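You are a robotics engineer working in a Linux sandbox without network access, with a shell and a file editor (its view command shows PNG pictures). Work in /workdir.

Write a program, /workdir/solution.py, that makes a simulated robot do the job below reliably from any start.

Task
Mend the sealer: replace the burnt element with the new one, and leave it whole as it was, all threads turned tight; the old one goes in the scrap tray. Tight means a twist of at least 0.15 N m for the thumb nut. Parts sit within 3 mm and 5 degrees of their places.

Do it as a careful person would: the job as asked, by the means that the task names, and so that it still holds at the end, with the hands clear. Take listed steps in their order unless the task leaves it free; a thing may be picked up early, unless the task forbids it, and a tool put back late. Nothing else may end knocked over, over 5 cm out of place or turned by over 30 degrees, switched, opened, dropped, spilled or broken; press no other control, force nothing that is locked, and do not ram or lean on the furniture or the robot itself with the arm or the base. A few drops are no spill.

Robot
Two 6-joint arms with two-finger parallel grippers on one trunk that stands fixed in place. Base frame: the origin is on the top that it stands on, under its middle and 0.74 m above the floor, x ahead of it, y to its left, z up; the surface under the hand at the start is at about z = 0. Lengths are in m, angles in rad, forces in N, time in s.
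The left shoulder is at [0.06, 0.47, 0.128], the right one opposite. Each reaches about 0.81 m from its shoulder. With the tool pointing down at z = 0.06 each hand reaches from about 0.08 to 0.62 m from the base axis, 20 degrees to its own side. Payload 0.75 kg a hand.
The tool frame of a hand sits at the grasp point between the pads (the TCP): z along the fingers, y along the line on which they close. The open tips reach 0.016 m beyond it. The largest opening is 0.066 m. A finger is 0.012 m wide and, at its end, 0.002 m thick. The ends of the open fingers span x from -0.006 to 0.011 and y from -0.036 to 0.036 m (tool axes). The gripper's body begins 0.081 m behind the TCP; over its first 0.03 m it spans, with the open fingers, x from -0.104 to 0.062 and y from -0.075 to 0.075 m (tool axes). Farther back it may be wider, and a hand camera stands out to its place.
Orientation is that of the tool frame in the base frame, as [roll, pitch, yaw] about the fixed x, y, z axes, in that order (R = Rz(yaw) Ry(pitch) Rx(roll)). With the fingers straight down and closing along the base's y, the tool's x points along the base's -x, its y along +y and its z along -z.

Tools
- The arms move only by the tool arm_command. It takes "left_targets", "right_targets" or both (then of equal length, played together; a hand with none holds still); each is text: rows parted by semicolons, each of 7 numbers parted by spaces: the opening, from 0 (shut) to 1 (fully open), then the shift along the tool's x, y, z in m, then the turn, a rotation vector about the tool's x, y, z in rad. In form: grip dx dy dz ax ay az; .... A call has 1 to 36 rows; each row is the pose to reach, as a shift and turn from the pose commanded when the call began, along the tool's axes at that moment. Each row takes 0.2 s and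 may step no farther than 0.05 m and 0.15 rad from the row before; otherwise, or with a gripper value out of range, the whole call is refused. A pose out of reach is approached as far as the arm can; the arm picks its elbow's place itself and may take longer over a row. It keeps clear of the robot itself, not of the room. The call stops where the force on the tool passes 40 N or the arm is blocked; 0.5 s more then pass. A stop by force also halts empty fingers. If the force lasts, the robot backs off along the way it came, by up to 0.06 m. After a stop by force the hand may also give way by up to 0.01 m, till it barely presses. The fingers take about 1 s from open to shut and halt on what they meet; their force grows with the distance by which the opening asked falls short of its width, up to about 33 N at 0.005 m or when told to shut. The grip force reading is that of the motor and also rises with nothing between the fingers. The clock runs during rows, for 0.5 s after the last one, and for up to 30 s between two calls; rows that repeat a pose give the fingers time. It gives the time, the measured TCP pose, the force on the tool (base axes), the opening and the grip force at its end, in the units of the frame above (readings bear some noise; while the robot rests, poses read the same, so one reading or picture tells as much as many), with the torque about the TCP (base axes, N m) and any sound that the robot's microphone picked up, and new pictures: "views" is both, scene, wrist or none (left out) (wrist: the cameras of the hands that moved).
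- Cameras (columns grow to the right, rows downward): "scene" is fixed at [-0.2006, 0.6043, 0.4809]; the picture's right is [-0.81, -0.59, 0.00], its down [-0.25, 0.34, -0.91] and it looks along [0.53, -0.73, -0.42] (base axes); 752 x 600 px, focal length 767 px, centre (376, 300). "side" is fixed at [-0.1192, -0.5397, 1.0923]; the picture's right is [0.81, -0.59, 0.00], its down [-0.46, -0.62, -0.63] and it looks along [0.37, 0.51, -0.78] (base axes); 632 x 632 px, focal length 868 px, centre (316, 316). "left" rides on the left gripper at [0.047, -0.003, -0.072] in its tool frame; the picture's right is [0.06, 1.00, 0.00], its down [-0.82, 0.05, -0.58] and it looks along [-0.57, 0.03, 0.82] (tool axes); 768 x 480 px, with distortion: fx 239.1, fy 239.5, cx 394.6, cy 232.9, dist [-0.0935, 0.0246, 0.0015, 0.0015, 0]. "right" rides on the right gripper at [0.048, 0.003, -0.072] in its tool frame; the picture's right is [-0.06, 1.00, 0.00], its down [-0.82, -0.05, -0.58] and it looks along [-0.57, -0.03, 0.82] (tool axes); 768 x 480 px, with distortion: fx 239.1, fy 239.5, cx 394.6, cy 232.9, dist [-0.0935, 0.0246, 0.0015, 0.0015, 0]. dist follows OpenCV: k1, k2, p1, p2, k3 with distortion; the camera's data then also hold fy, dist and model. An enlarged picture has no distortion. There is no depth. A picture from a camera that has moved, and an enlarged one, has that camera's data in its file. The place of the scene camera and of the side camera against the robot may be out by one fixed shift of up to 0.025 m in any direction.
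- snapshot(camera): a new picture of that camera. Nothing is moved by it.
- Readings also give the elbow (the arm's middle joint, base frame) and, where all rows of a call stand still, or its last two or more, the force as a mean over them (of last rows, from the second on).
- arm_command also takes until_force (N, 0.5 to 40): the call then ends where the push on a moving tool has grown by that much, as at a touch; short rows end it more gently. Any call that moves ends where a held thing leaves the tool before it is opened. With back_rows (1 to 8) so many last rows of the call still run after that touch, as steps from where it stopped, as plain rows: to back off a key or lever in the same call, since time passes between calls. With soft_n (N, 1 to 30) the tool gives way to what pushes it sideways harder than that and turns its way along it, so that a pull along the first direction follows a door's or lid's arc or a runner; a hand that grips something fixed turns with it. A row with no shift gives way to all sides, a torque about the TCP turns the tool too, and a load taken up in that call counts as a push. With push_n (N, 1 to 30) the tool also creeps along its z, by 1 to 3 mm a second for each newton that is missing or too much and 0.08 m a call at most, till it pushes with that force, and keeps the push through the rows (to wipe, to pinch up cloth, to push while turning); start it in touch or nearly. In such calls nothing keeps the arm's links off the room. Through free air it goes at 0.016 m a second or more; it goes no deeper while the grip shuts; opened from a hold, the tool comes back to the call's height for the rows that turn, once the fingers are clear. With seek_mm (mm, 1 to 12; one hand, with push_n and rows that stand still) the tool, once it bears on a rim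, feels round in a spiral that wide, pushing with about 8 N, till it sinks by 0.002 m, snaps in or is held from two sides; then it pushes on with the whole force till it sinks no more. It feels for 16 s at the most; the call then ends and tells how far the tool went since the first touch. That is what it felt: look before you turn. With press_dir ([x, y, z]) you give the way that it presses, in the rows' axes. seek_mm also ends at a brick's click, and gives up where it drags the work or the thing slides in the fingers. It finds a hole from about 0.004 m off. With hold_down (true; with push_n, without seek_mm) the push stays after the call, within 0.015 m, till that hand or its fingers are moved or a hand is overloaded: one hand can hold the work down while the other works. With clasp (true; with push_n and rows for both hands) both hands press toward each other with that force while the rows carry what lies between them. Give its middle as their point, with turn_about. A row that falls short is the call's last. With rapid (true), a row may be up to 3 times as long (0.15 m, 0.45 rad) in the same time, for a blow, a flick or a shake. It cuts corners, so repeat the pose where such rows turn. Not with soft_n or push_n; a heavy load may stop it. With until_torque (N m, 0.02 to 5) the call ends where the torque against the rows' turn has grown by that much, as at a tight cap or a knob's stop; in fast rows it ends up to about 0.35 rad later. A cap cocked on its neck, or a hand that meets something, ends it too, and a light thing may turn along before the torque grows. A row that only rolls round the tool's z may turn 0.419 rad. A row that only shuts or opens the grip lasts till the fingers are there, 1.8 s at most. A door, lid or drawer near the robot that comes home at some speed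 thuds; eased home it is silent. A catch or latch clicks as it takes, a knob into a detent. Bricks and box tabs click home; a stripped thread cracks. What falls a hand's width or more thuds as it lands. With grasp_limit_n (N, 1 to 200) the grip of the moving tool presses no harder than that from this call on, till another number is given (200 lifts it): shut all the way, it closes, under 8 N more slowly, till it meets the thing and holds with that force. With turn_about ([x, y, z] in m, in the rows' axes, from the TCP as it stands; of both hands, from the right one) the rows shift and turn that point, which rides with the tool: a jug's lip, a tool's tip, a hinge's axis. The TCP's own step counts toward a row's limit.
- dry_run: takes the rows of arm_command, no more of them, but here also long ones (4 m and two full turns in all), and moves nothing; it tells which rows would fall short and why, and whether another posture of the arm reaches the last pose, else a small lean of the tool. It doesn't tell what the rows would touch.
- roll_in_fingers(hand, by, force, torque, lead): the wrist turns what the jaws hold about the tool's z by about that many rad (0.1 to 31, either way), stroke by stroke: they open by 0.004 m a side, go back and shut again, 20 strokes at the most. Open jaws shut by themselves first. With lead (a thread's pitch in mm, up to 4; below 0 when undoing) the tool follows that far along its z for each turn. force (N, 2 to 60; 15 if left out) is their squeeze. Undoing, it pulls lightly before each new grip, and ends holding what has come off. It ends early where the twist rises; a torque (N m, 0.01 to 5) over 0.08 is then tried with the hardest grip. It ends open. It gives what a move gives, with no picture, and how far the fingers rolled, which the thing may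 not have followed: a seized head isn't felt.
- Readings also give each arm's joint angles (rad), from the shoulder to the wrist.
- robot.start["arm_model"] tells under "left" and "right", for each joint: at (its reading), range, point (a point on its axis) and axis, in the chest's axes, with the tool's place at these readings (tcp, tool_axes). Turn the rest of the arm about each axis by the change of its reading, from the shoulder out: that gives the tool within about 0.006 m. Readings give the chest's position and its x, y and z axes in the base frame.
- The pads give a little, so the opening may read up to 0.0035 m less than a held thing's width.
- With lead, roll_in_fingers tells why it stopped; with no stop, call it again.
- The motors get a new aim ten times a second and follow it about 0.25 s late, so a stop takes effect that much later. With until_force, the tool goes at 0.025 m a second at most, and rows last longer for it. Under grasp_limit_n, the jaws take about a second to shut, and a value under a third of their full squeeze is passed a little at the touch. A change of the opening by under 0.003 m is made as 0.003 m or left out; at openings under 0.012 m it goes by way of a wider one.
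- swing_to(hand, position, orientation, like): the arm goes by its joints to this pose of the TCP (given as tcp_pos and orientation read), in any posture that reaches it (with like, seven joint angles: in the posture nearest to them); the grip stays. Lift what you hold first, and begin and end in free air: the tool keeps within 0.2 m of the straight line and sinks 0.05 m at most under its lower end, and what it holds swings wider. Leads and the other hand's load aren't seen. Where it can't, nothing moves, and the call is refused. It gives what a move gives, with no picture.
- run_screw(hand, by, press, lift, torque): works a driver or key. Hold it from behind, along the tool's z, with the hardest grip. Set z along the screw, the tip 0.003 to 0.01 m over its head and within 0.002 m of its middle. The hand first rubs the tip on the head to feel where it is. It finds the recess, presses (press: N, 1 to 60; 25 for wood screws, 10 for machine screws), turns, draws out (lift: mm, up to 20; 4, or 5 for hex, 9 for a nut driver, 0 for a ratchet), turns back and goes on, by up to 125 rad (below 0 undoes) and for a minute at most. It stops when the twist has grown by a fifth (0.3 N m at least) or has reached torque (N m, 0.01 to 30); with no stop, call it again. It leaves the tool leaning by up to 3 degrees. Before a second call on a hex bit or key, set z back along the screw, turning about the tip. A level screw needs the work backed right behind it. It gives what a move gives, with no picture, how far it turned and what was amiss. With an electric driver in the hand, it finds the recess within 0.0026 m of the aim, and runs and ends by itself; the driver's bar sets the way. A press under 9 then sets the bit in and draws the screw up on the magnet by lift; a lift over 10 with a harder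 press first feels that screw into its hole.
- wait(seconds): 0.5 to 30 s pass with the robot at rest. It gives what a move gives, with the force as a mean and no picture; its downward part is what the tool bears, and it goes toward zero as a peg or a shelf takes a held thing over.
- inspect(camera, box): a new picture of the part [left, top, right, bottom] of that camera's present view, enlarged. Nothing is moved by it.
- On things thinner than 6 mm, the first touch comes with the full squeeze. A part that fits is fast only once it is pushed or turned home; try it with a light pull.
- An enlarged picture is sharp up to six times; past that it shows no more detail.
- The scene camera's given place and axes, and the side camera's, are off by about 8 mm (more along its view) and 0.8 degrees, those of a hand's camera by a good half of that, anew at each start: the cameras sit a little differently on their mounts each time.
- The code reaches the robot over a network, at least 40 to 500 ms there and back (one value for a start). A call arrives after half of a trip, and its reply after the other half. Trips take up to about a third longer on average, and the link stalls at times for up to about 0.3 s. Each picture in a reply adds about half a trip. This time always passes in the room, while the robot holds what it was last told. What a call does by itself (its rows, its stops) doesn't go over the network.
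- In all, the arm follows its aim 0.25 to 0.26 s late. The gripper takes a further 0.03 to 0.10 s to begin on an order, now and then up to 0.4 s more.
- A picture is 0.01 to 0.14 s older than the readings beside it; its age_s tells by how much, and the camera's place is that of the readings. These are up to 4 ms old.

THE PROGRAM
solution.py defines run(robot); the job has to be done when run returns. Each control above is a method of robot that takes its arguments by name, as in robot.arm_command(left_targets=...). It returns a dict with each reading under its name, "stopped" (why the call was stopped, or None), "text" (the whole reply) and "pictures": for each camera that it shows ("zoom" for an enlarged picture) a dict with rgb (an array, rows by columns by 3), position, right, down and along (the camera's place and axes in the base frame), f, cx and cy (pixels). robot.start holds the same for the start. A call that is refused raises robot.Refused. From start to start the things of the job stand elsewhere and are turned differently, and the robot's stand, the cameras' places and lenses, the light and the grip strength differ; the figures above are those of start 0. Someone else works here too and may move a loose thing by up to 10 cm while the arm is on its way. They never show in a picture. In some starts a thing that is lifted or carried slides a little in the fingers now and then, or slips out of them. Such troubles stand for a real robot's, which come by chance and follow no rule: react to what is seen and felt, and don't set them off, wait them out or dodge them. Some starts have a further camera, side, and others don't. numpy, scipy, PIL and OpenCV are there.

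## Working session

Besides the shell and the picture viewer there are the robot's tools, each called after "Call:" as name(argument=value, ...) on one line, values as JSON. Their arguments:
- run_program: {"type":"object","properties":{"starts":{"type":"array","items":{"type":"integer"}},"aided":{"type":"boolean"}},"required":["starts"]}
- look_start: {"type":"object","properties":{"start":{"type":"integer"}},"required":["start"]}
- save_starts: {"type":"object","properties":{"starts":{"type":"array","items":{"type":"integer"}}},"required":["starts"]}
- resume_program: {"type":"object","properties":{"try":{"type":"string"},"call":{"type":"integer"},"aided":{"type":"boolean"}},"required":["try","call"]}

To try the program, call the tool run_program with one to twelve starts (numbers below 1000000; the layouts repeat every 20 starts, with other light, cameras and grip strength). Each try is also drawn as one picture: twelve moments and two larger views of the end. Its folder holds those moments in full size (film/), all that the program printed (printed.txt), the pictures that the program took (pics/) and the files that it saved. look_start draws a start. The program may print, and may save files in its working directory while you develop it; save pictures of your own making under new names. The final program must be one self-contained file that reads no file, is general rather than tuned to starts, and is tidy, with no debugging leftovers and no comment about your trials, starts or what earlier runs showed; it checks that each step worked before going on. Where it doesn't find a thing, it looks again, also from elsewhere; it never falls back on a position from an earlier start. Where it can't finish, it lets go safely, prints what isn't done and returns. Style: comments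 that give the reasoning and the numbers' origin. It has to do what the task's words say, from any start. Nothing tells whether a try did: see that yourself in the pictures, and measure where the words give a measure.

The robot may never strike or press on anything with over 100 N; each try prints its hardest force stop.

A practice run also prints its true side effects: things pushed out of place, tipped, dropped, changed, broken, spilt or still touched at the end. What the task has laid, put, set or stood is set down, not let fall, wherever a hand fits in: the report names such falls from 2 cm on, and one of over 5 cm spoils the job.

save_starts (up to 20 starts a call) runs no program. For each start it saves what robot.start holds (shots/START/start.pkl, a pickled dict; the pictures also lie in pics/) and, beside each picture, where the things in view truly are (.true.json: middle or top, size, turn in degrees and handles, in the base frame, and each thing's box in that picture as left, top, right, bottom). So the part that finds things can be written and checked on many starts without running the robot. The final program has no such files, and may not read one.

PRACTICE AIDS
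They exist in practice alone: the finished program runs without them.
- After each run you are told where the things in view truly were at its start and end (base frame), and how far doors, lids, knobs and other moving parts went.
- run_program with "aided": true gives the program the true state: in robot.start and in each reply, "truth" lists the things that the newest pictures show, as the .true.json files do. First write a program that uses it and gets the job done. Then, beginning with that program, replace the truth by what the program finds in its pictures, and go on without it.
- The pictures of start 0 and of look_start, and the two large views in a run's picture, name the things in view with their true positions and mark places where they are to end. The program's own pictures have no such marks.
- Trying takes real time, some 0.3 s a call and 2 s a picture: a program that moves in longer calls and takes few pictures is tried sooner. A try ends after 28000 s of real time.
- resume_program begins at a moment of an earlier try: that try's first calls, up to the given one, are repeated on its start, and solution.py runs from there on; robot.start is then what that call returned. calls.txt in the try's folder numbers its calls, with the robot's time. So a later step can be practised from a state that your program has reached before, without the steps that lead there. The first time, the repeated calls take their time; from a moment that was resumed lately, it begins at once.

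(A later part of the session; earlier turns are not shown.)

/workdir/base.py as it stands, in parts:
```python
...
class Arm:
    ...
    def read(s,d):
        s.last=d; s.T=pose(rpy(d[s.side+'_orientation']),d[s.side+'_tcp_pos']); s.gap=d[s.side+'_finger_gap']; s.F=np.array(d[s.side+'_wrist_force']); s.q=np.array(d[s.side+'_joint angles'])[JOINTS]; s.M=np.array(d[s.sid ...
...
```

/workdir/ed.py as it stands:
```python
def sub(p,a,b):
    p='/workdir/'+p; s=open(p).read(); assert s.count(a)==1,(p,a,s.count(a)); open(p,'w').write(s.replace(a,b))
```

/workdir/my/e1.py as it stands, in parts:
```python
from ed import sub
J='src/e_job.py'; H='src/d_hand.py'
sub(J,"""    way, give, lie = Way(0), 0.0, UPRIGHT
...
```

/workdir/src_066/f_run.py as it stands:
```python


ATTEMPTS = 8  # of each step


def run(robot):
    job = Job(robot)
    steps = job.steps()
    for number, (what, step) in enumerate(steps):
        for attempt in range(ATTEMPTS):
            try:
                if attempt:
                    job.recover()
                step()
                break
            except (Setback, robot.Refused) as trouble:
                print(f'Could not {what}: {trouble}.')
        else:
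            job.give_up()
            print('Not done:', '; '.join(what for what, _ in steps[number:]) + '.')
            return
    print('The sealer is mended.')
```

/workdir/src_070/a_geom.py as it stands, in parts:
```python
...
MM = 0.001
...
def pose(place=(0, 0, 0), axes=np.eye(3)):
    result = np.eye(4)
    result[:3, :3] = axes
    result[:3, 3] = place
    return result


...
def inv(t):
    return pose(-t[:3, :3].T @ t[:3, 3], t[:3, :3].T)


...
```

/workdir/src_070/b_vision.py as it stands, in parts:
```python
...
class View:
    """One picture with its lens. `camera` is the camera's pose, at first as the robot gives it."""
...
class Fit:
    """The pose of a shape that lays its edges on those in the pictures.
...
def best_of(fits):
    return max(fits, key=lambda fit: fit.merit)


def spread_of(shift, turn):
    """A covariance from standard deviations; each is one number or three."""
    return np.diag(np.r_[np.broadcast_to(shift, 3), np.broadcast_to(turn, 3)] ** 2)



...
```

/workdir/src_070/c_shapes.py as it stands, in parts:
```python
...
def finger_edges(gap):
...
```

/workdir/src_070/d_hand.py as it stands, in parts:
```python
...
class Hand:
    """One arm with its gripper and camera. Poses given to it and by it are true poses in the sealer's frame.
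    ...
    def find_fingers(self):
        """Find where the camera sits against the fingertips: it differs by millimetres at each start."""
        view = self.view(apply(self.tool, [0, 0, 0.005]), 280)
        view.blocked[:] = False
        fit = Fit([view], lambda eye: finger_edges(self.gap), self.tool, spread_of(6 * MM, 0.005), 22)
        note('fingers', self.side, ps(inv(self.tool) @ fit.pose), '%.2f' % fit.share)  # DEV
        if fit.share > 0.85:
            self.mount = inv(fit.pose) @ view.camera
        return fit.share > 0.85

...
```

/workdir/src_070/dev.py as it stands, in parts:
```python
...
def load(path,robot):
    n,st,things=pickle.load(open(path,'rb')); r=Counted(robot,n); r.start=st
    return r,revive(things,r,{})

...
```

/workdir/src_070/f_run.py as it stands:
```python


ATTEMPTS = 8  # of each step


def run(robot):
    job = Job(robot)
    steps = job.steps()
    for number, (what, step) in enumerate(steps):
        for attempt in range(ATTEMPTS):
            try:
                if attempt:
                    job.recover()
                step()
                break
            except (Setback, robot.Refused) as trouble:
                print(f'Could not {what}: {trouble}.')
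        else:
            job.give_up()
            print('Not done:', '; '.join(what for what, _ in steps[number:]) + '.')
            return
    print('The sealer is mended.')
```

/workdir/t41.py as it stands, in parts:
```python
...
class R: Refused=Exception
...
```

View /workdir/my/m.png

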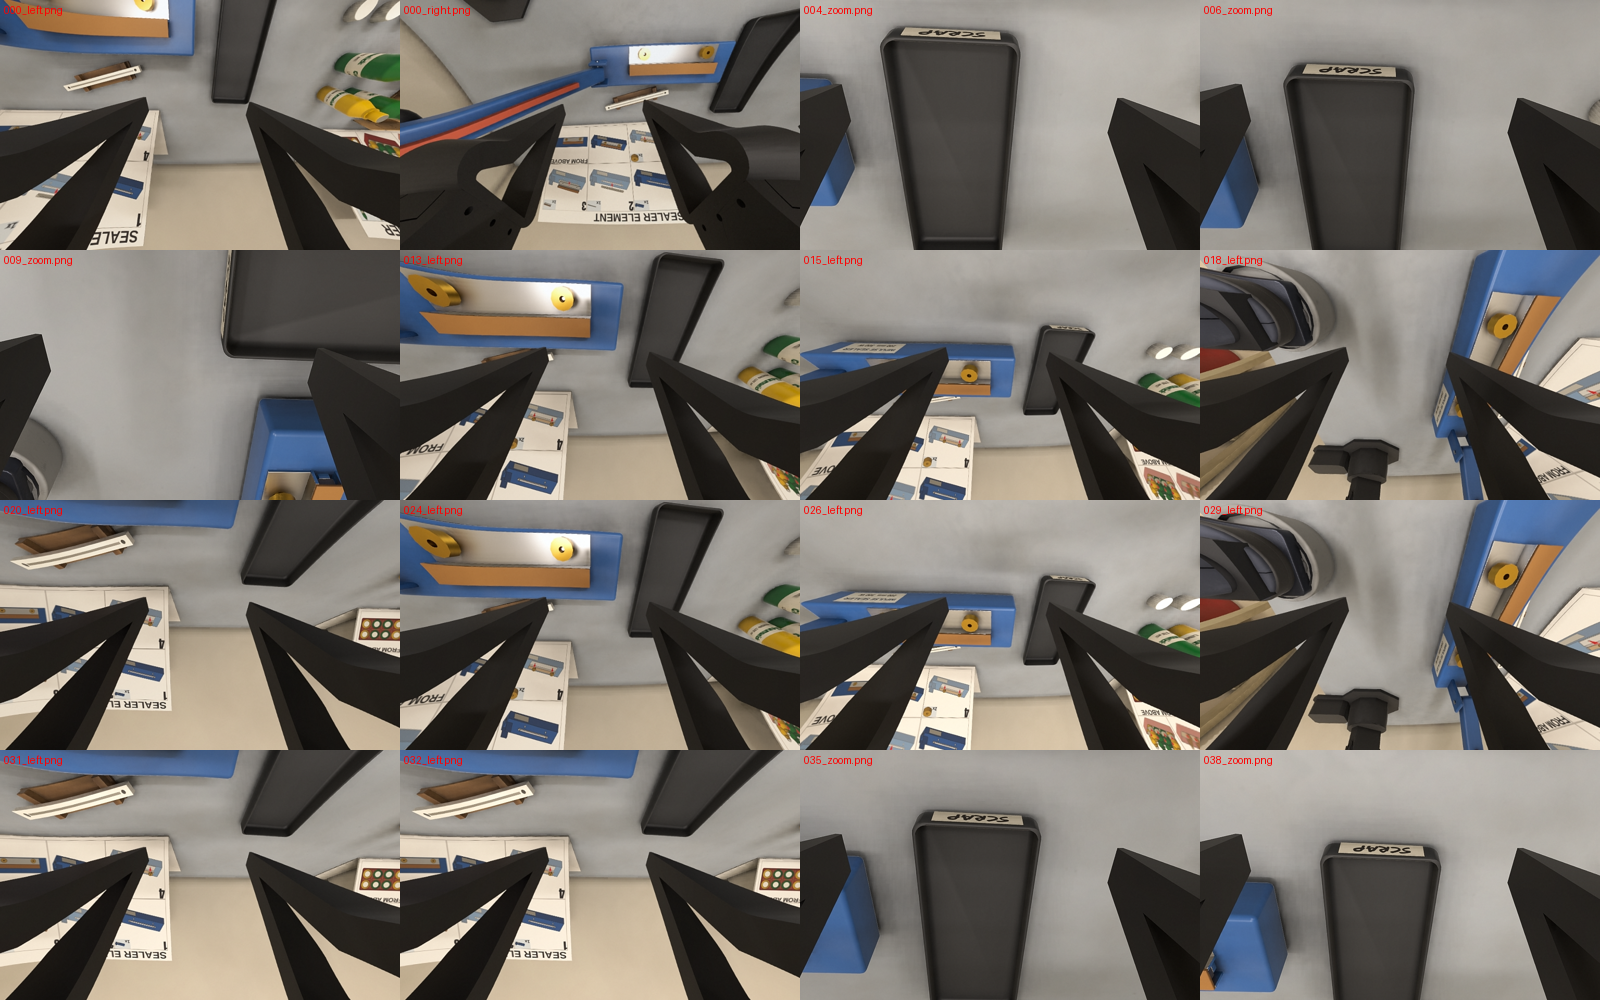

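Call:
save_starts(starts=[459])

```text
shots/459: start.pkl, pics/000_scene.true.json, pics/000_right.true.json, pics/000_left.true.json, pics/000_side.true.json
```

```bash
cd /workdir && cat runs/071_start459/pics/004_zoom.json | head -c 900; echo; sed -n '/^class View/,/^def search/p' src/b_vision.py | grep -v DEV | head -230
```

```text
{"position": [0.1163, 0.1911, 0.2726], "right": [-0.065, 0.9979, -0.0037], "down": [0.8164, 0.0553, 0.5748], "along": [0.5739, 0.0344, -0.8182], "f": 624.4, "cx": 387.1, "cy": 286.6, "age_s": 0.038}
class View:
    """One picture with its lens. `camera` is the camera's pose, at first as the robot gives it."""

    def __init__(self, picture):
        self.rgb = picture['rgb'].astype(np.float32)
        self.height, self.width = self.rgb.shape[:2]
        self.focal = np.array([picture['f'], picture.get('fy', picture['f'])])
        self.centre = np.array([picture['cx'], picture['cy']])
        self.dist = np.array(picture.get('dist', np.zeros(5)), float)
        self.camera = pose(picture['position'],
                           squared_up([picture['right'], picture['down'], picture['along']]))
        self.blocked = np.zeros((self.height, self.width), bool)
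        self.close = False
        self.white = np.percentile(self.rgb[::4, ::4].min(-1), 99.5)

    def project(self, points):
        """Pixels of points given in the camera's frame."""
        z = np.maximum(points[..., 2], 1e-4)
        x, y = np.clip(points[..., 0] / z, -4, 4), np.clip(points[..., 1] / z, -4, 4)
        k1, k2, p1, p2, k3 = self.dist
        r = x * x + y * y
        gain = 1 + r * (k1 + r * (k2 + r * k3))
        return np.stack([x * gain + 2 * p1 * x * y + p2 * (r + 2 * x * x),
                         y * gain + p1 * (r + 2 * y * y) + 2 * p2 * x * y], -1) * self.focal + self.centre

    def pixels(self, points):
        return self.project(apply(inv(self.camera), points))

    def clear(self, pixels, margin=4):
        """Which pixels lie in the picture and are not behind the fingers."""
        u, v = np.moveaxis(np.round(pixels).astype(int), -1, 0)
        inside = (u >= margin) & (v >= margin) & (u < self.width - margin) & (v < self.height - margin)
        return inside & ~self.blocked[np.clip(v, 0, self.height - 1), np.clip(u, 0, self.width - 1)]

    def colours(self, pixels):
        grid = np.clip(pixels, -9, 9999).astype(np.float32)
        return cv2.remap(self.rgb, grid[..., 0], grid[..., 1], cv2.INTER_LINEAR, borderMode=cv2.BORDER_REPLICATE)


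# An edge is known by a quality that is greater inside the shape than outside. All are ratios, so
# that the brightness of the light drops out; the constants keep dark pixels' grain in check.

def blue(rgb):
    return (rgb[..., 2] - rgb[..., 0]) / (rgb.sum(-1) + 25)


def warm(rgb):
    return -blue(rgb)


def light(rgb):
    # The second term stretches the near-whites, which a bright picture squeezes together.
    return 0.3 * np.log(rgb.sum(-1) + 30) - 0.08 * np.log(800 - rgb.sum(-1))


def dark(rgb):
    return -light(rgb)


def steel(rgb):
    return light(rgb) + warm(rgb)


def brass(rgb):
    """Yellower than grey, which the cover's orange and the sealer's blue are not."""
    return np.minimum(2 * rgb[..., 1] - rgb[..., 0] - rgb[..., 2], rgb[..., 0] - rgb[..., 2]) / (rgb.sum(-1) + 25)


def behind(points, eye, low, high):
    """Which points the box from low to high hides from the eye."""
    sight = np.where(abs(points - eye) < 1e-9, 1e-9, points - eye)
    a, b = (np.array(low) - eye) / sight, (np.array(high) - eye) / sight
    enter, leave = np.minimum(a, b).max(1), np.maximum(a, b).min(1)
    return (enter < leave) & (enter < 0.999) & (leave > 0)


class Edges:
    """Points along a shape's edges, each with the edge's direction, its outward side and its quality."""

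    def __init__(self):
        self.points, self.along, self.outward = np.zeros((3, 0, 3))
        self.quality = np.zeros(0, object)

    def add(self, points, along, outward, quality):
        self.points = np.r_[self.points, points]
        self.along = np.r_[self.along, np.broadcast_to(along, points.shape)]
        self.outward = np.r_[self.outward, np.broadcast_to(outward, points.shape)]
        self.quality = np.r_[self.quality, np.full(len(points), quality, object)]

    def keep(self, which):
        self.points, self.along = self.points[which], self.along[which]
        self.outward, self.quality = self.outward[which], self.quality[which]
        return self

    def include(self, other, placed):
        turn = placed[:3, :3].T
        self.add(apply(placed, other.points), other.along @ turn, other.outward @ turn, other.quality)

    def line(self, a, b, outward, quality, step=3 * MM):
        a, b = np.array(a, float), np.array(b, float)
        count = max(2, int(np.linalg.norm(b - a) / step))
        self.add(a + (b - a) * (np.arange(count)[:, None] + 0.5) / count, unit(b - a), outward, quality)

    def rectangle(self, low, high, height, quality, step=4 * MM):
        corners = np.array([[low[0], low[1], height], [high[0], low[1], height],
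                            [high[0], high[1], height], [low[0], high[1], height]])
        for a, b in zip(corners, np.roll(corners, -1, 0)):
            self.line(a, b, np.cross(unit(b - a), Z), quality, min(step, np.linalg.norm(b - a) / 6))

    def circle(self, centre, radius, quality, count=16):
        outward = ring(count)
        self.add(np.array(centre) + radius * outward, np.cross(Z, outward), outward, quality)

    def outline(self, low, high, radius, eye, quality, step=4 * MM, foot=True):
        """The outline, seen from the eye, of a box whose edges are rounded by the radius."""
        core = np.array([np.array(low) + radius, np.array(high) - radius])
        for axis, si, sj in itertools.product(range(3), (0, 1), (0, 1)):
            i, j = (axis + 1) % 3, (axis + 2) % 3
            corner = np.zeros(3)
            corner[[i, j]] = 2 * si - 1, 2 * sj - 1
            a = np.where(corner > 0, core[1], core[0])
            facing = corner * (eye - a) > radius
            if facing[i] == facing[j] or (corner[2] < 0 and not foot):
                continue
            sight = (eye - a) * abs(corner)
            sine = radius / np.linalg.norm(sight)
            normal = np.cross(np.eye(3)[axis], unit(sight))
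            normal = normal * np.sign(normal @ corner) * np.sqrt(1 - sine ** 2) + unit(sight) * sine
            a = a + radius * normal
            length = (core[1] - core[0]) * (1 - abs(corner))
            if length.max() > step:
                self.line(a, a + length, normal, quality, min(step, length.max() / 8))


def find_edges(view, edges, to_camera, reach):
    """Search up to `reach` pixels to both sides of each edge point for a step in its quality.
    Gives the pixels found, the edges' normals there, which points are in sight and which had a step."""
    points = apply(to_camera, edges.points)
    pixels = view.project(points)
    along = unit(view.project(points + 1e-4 * edges.along @ to_camera[:3, :3].T) - pixels)
    outward = view.project(points + 1e-4 * edges.outward @ to_camera[:3, :3].T) - pixels
    normal = np.c_[along[:, 1], -along[:, 0]]
    normal *= np.sign((outward * normal).sum(1))[:, None]
    offsets = np.arange(-reach - 2, reach + 2.01, 0.5)
    probes = pixels[:, None] + offsets[None, :, None] * normal[:, None]
    rgb = sum(view.colours(probes + k * along[:, None]) for k in (-1, 0, 1)) / 3
    value = np.zeros(rgb.shape[:2], np.float32)
    for quality in set(edges.quality):
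        value[edges.quality == quality] = quality(rgb[edges.quality == quality])
    step = value[:, :-8] - value[:, 8:]
    # The lamp's glare bleaches a warm colour. The step in brightness then stands in, though for less than a true one.
    bleached = ((edges.quality == warm) | (edges.quality == brass))[:, None] & (rgb[:, :-8].min(-1) > 240)
    step = np.where(bleached, 0.06 * np.tanh((light(rgb[:, :-8]) - light(rgb[:, 8:])) / 0.06), step)
    step = gaussian_filter1d(step, 1.0, axis=1)
    # Of two like steps the one nearer to the expected place wins.
    score = np.where(view.clear(probes[:, 4:-4]), step * (1 - 0.4 * (offsets[4:-4] / reach) ** 2), -1)
    best, rows = score.argmax(1), np.arange(len(points))
    # The ratios shift a blurred edge toward its darker side; the change of colour itself does not.
    window = best[:, None] + np.arange(9)
    near = rgb[rows[:, None], window]
    change = np.maximum((np.diff(near, axis=1) * (near[:, -1:] - near[:, :1])).sum(-1), 0) ** 2 + 1e-9
    offset = (change * (offsets[window[:, :-1]] + 0.25)).sum(1) / change.sum(1)
    offset += 0.6 * ((edges.quality == dark) & (near[:, -1, :2].min(1) > 248))  # glare blooms into a hole by so much
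    stepped = score[rows, best] > 0.03
    # Where the lamp's glare has burnt out both sides of an edge, the lack of a step says nothing.
    glare = rgb[:, abs(offsets) <= 1.5].min((1, 2)) > max(170, 0.9 * view.white)
    in_sight = view.clear(pixels) & (points[:, 2] > 0.02) & (stepped | ~glare)
    return pixels + offset[:, None] * normal, normal, in_sight, in_sight & stepped


class Fit:
    """The pose of a shape that lays its edges on those in the pictures.

    shape(eye) gives the edges to be seen from a point in the shape's frame. The pose starts at
    `start` and is drawn toward `expected` as the covariance `spread` (shift and turn along the
    shape's own axes) says. The search narrows from `reach` pixels of a plain picture to two.
    Of the `visible` edge points, `count` lie on an edge in the end; `share` is their part."""

    def __init__(self, views, shape, expected, spread, reach=8, start=None):
        self.expected, self.prior = expected, spread
        self.pose = expected if start is None else start
        stiffness = np.linalg.inv(spread)
        reaches = [reach]
        while reaches[-1] > 1.5:
            reaches.append(reaches[-1] * 0.65)
        for reach in reaches + reaches[-1:]:
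            sightings = [self.sight(view, shape, reach) for view in views]
            for tolerance in (1.2, 0.8, 0.5, 0.35):
                slope, error, limit = self.errors(sightings, tolerance)
                # Errors along one edge go together, so a point counts as if good to 1.5 pixels only.
                weight = np.maximum(0, 1 - (error / limit) ** 2) ** 2 / (1.5 + 0.2 * reach) ** 2
                information = slope.T @ (slope * weight[:, None]) + stiffness
                pull = slope.T @ (weight * error) + stiffness @ six(inv(self.pose) @ expected)
                self.pose = self.pose @ small(np.linalg.solve(information, pull))
        self.spread = np.linalg.inv(information)
        self.count = int((abs(error) < limit).sum())
        self.visible = sum(s[-1] for s in sightings)
        self.share = self.count / max(1, self.visible)
        self.merit = self.count * self.share

    def sight(self, view, shape, reach):
        zoom = max(1.0, view.focal[0] / 239) if view.close else 1.0
        edges = shape(apply(inv(self.pose), view.camera[:3, 3]))
        if len(edges.points) == 0:
            return view, edges.points, np.zeros((0, 2)), np.zeros((0, 2)), 1, zoom, 0
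        reach = int(np.ceil(max(2, reach * zoom)))
        found, normal, in_sight, stepped = find_edges(view, edges, inv(view.camera) @ self.pose, reach)
        return view, edges.points[stepped], found[stepped], normal[stepped], reach, zoom, in_sight.sum()

    def errors(self, sightings, tolerance):
        slopes, errors, limits = [], [], []
        for view, points, found, normal, reach, zoom, _ in sightings:
            to_camera = inv(view.camera) @ self.pose
            placed = apply(to_camera, points)
            pixels = view.project(placed)
            shift = np.stack([((view.project(placed + 1e-6 * axis) - pixels) * normal).sum(1) / 1e-6
                              for axis in to_camera[:3, :3].T], 1)
            slopes.append(np.c_[shift, np.cross(points, shift)])
            errors.append(((found - pixels) * normal).sum(1))
            limits.append(np.full(len(points), max(1.2 * np.sqrt(zoom), reach * tolerance)))
        return np.concatenate(slopes), np.concatenate(errors), np.concatenate(limits)


def best_of(fits):
    return max(fits, key=lambda fit: fit.merit)


def spread_of(shift, turn):
    """A covariance from standard deviations; each is one number or three."""
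    return np.diag(np.r_[np.broadcast_to(shift, 3), np.broadcast_to(turn, 3)] ** 2)
```

```bash
cd /workdir && cat > t42.py <<'E'
import sys; sys.argv=sys.argv[:1]
exec(open('t41.py').read().split("if __name__")[0])
import json,glob,os
from PIL import Image
def pic(f):
    d=json.load(open(f[:-4]+'.json')); d['rgb']=np.array(Image.open(f).convert('RGB')); return d
from scipy.spatial.transform import Rotation as Ro
def ps(t): return np.round(t[:3,3]*1e3,1).tolist(),np.round(np.degrees(Ro.from_matrix(t[:3,:3]).as_rotvec()),1).tolist()
r=R(); r.start=pickle.load(open('shots/459/start.pkl','rb'))
h=Hand(r,'left'); print('mount',ps(h.mount),h.gap, {k:v for k,v in r.start['pictures']['left'].items() if k!='rgb'})
for n in ('004','006','009','035','038','040'):
    v=View(pic(f'runs/071_start459/pics/{n}_zoom.png')); v.close=True; v.camera=h.mount
    sh=lambda eye: finger_edges(.066)
    f=Fit([v],sh,np.eye(4),spread_of(6*MM,.005),22)
    g=best_of(Fit([v],sh,np.eye(4),spread_of(6*MM,.005),12,pose([x*MM,y*MM,0])) for x in (-6,0,6) for y in (-6,0,6))
    k=best_of(Fit([v],sh,np.eye(4),spread_of(6*MM,.03),12,pose([x*MM,y*MM,0])) for x in (-6,0,6) for y in (-6,0,6))
    print(n,'%.2f %d'%(f.share,f.count),ps(f.pose),'| %.2f %d'%(g.share,g.count),ps(g.pose),'| %.2f %d'%(k.share,k.count),ps(k.pose))
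E
python t42.py; grep -h "^fingers" runs/0[3-6]*/notes.txt | sort -u | awk '{print $2,$3,$4,$5,$NF}' | head -60 | paste - - -
```

```text
mount ([47.2, -2.7, -72.5], [-28.1, -26.5, 83.6]) 0.066 {'position': array([0.2983, 0.0776, 0.3308]), 'right': array([-0.0582,  0.9982,  0.0115]), 'down': array([0.8215, 0.0414, 0.5686]), 'along': array([ 0.5671,  0.0425, -0.8225]), 'f': 239.1, 'cx': 394.6, 'cy': 232.9, 'fy': 239.5, 'dist': array([-0.0935,  0.0246,  0.0015,  0.0015,  0.    ]), 'model': 'radial', 'age_s': 0.033}
004 0.50 90 ([-4.2, 1.7, 4.7], [0.1, -0.1, -0.1]) | 1.00 143 ([5.1, -5.3, -17.3], [0.5, 0.2, -0.2]) | 0.78 115 ([5.7, -3.6, -14.5], [2.0, -0.1, 3.4])
006 0.49 89 ([-3.6, 1.3, 3.4], [0.1, -0.1, -0.1]) | 1.00 143 ([5.1, -5.3, -17.3], [0.5, 0.2, -0.2]) | 1.00 143 ([5.1, -5.2, -17.3], [0.7, 0.3, -0.0])
009 0.83 119 ([5.2, -5.3, -17.3], [0.5, 0.2, -0.2]) | 0.83 119 ([5.2, -5.3, -17.3], [0.5, 0.2, -0.2]) | 0.85 121 ([5.1, -5.3, -17.3], [0.7, 0.4, -0.1])
035 0.66 102 ([3.4, -3.6, -12.0], [-0.2, -0.2, 0.5]) | 1.00 143 ([5.1, -5.3, -17.3], [0.5, 0.2, -0.2]) | 1.00 143 ([5.1, -5.2, -17.3], [0.7, 0.3, -0.0])
038 0.64 94 ([4.5, -4.7, -15.3], [0.1, -0.1, 0.1]) | 1.00 143 ([5.1, -5.3, -17.3], [0.5, 0.2, -0.2]) | 1.00 143 ([5.1, -5.2, -17.3], [0.7, 0.3, -0.0])
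040 0.73 95 ([4.4, -4.6, -14.9], [0.1, -0.2, 0.1]) | 0.73 95 ([4.3, -4.5, -14.7], [0.1, -0.2, 0.2]) | 0.74 95 ([3.9, -4.0, -13.3], [-0.0, -0.5, 0.4])
left [-0.1 -1.3 0.4][-0.2 1.00	left [-1.3 -2.9 -2.5][0.3 1.00	left [-3.1 1.2 6.4][0.3 1.00
left [-3.5 -3.4 -9.1][0.2 1.00	left [-4.0 1.2 -0.2][0.3 1.00	left [-4.0 1.9 2.7][-0.2 1.00
left [-6.7 -2.4 8.5][-0.0 1.00	left [0.7 3.2 -2.5][-0.1 1.00	left [0.8 6.6 -2.5][-0.1 1.00
left [0.9 -2.7 -8.9][0.0 0.89	left [1.0 -1.0 -1.1][0.3 1.00	left [1.9 3.6 -5.0][-0.0 1.00
left [2.0 1.2 5.1][0.1 0.99	left [2.4 -1.1 2.8][0.1 1.00	left [2.8 -3.2 -1.8][-0.0 1.00
left [3.3 -0.1 0.6][-0.1 1.00	left [3.4 -2.6 -0.4][-0.2 0.99	left [3.8 5.3 1.9][0.0 0.88
left [4.2 -2.5 -6.5][0.3 1.00	left [4.3 -1.9 -9.3][-0.1 0.97	left [4.3 -1.9 -9.3][-0.1 0.98
left [6.6 2.2 0.1][0.0 1.00	right [-0.0 -4.1 -2.7][-0.1 0.99	right [-0.4 -2.6 -1.7][-0.1 1.00
right [-1.3 -2.7 2.2][0.2 0.99	right [-2.6 0.2 0.4][-0.1 0.98	right [-2.7 -5.6 -0.2][-0.1 1.00
right [-3.1 3.2 -5.3][0.1 0.95	right [-3.3 -3.6 5.1][-0.3 0.97	right [-3.7 -2.6 4.6][-0.2 0.98
right [-4.3 -2.6 9.3][0.1 0.98	right [-5.4 2.7 3.4][-0.2 0.99	right [0.5 0.9 -0.5][-0.1 0.98
right [0.7 0.9 7.8][-0.1 1.00	right [0.9 2.4 -1.6][-0.4 1.00	right [1.2 1.6 0.3][0.2 1.00
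right [1.5 1.4 -2.1][-0.0 1.00	right [2.0 9.1 2.1][-0.6 1.00	right [2.2 6.0 3.0][0.1 0.96
right [3.1 2.2 0.8][0.1 1.00	right [3.2 -0.8 8.1][-0.1 0.99	right [4.6 -1.1 -2.8][-0.0 1.00
right [5.3 0.8 -3.7][0.2 0.96	right [5.3 0.8 -3.7][0.2 0.94	
```

```bash
cd /workdir && cat > t43.py <<'E'
exec(open('t42.py').read().split("h=Hand(r")[0])
import time
rng=np.random.default_rng(0); sh=lambda eye: finger_edges(.066)
def old(v): return Fit([v],sh,np.eye(4),spread_of(6*MM,.005),22)
def new(v): return best_of(Fit([v],sh,np.eye(4),spread_of(6*MM,.005),12,pose(np.array(s)*MM)) for s in itertools.product((0,-6,6),(0,-6,6),(0,-12,12)))
def mid(v): return best_of(Fit([v],sh,np.eye(4),spread_of(6*MM,.005),12,pose(np.array(s)*MM)) for s in itertools.product((0,-6,6),(0,-6,6),(0,)))
res={k:[0,0,0,0.] for k in ('old','mid','new')}
for run in sorted(glob.glob('runs/071_start*')):
    zs=sorted(glob.glob(run+'/pics/*_zoom.png'))[:1]
    h=Hand(r,'left'); v=View(pic(zs[0])); v.close=True; v.camera=h.mount
    t=new(v); true=inv(t.pose)@h.mount; print(run[-3:],'%.2f'%t.share,ps(t.pose),'old %.2f'%old(v).share,np.round(abs(old(v).pose-t.pose)[:3,3].max()*1e3,2))
    if t.share<.85: continue
    for _ in range(5):
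        e=rng.normal(size=3)*[6,6,10]*MM; v.camera=pose(e)@true
        for k,f in (('old',old),('mid',mid),('new',new)):
            t0=time.time(); g=f(v); res[k][3]+=time.time()-t0
            ok=np.linalg.norm(g.pose[:3,3]-e)<1.2*MM
            res[k][0 if g.share>.85 and ok else 1 if g.share<=.85 else 2]+=1
print('right, not found, wrong, s',res)
E
time python t43.py
```

```text
309 1.00 ([3.8, -2.4, -17.4], [0.3, -0.0, 0.3]) old 0.66 2.17
317 1.00 ([2.4, -0.8, -5.3], [-0.1, 0.2, 0.1]) old 1.00 0.0
323 1.00 ([6.3, 0.4, -6.7], [0.5, 0.1, -0.6]) old 1.00 0.0
346 1.00 ([3.6, 2.1, -6.5], [0.1, 0.3, -0.1]) old 1.00 0.0
370 1.00 ([-4.6, -0.5, -0.1], [0.1, 0.0, 0.5]) old 1.00 0.0
392 1.00 ([2.7, -0.6, -4.1], [-0.1, -0.2, 0.7]) old 1.00 0.0
415 1.00 ([-3.2, -3.1, 1.5], [0.0, 0.1, -0.0]) old 1.00 0.0
438 1.00 ([-2.2, 3.7, -5.8], [0.5, 0.1, -0.1]) old 1.00 0.0
459 1.00 ([5.1, -5.3, -17.3], [0.5, 0.2, -0.2]) old 0.50 21.94
462 1.00 ([1.8, 1.7, -8.9], [0.5, 0.1, -0.4]) old 1.00 0.0
right, not found, wrong, s {'old': [29, 21, 0, 3.131662607192993], 'mid': [39, 11, 0, 19.47082281112671], 'new': [49, 1, 0, 56.95374035835266]}
real	1m34.535s
user	1m20.775s
sys	0m0.223s
```

```bash
cd /workdir && cat > my/e3.py <<'E'
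from ed import sub
H='src/d_hand.py'
sub(H,'''        """Find where the camera sits against the fingertips: it differs by millimetres at each start."""
''','''        """Find where the camera sits against the fingertips. That may be over a centimetre from where it is said to be,
        most of all along the fingers; one fit reaches about 6 mm across the view, so several begin side by side."""
''')
sub(H,'''        fit = Fit([view], lambda eye: finger_edges(self.gap), self.tool, spread_of(6 * MM, 0.005), 22)
''','''        guesses = [self.tool @ pose(np.array(shift) * MM * [6, 6, 12]) for shift in itertools.product((0, -1, 1), repeat=3)]
        fit = best_of(Fit([view], lambda eye: finger_edges(self.gap), self.tool, spread_of(6 * MM, 0.005), 12, guess)
                      for guess in guesses)
'''.replace("guesses = [self.tool @ pose(np.array(shift) * MM * [6, 6, 12]) for shift in itertools.product((0, -1, 1), repeat=3)]","shifts = np.array(list(itertools.product((0, -6, 6), (0, -6, 6), (0, -12, 12)))) * MM").replace("12, guess)\n                      for guess in guesses)","12,\n                          self.tool @ pose(shift)) for shift in shifts)"))
sub('src/f_run.py','ATTEMPTS = 8  #','ATTEMPTS = 12  #')
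E
PYTHONPATH=. python my/e3.py && python final.py && diff solution_070.py solution.py; md5sum solution.py; cp solution.py solution_072.py; rm -rf src_072; cp -r src src_072
```

```text
undefined set()
unused {'run'}
unused attrs set()
1979 lines; over 120: 0 max 120
784c784,785
<         """Find where the camera sits against the fingertips: it differs by millimetres at each start."""
---
>         """Find where the camera sits against the fingertips. That may be over a centimetre from where it is said to be,
>         most of all along the fingers; one fit reaches about 6 mm across the view, so several begin side by side."""
787c788,790
<         fit = Fit([view], lambda eye: finger_edges(self.gap), self.tool, spread_of(6 * MM, 0.005), 22)
---
>         shifts = np.array(list(itertools.product((0, -6, 6), (0, -6, 6), (0, -12, 12)))) * MM
>         fit = best_of(Fit([view], lambda eye: finger_edges(self.gap), self.tool, spread_of(6 * MM, 0.005), 12,
>                           self.tool @ pose(shift)) for shift in shifts)
1957c1960
< ATTEMPTS = 8  # of each step
---
> ATTEMPTS = 12  # of each step
c93f7ab927daa15cbdc0cd2aad8fd4ee  solution.py
```

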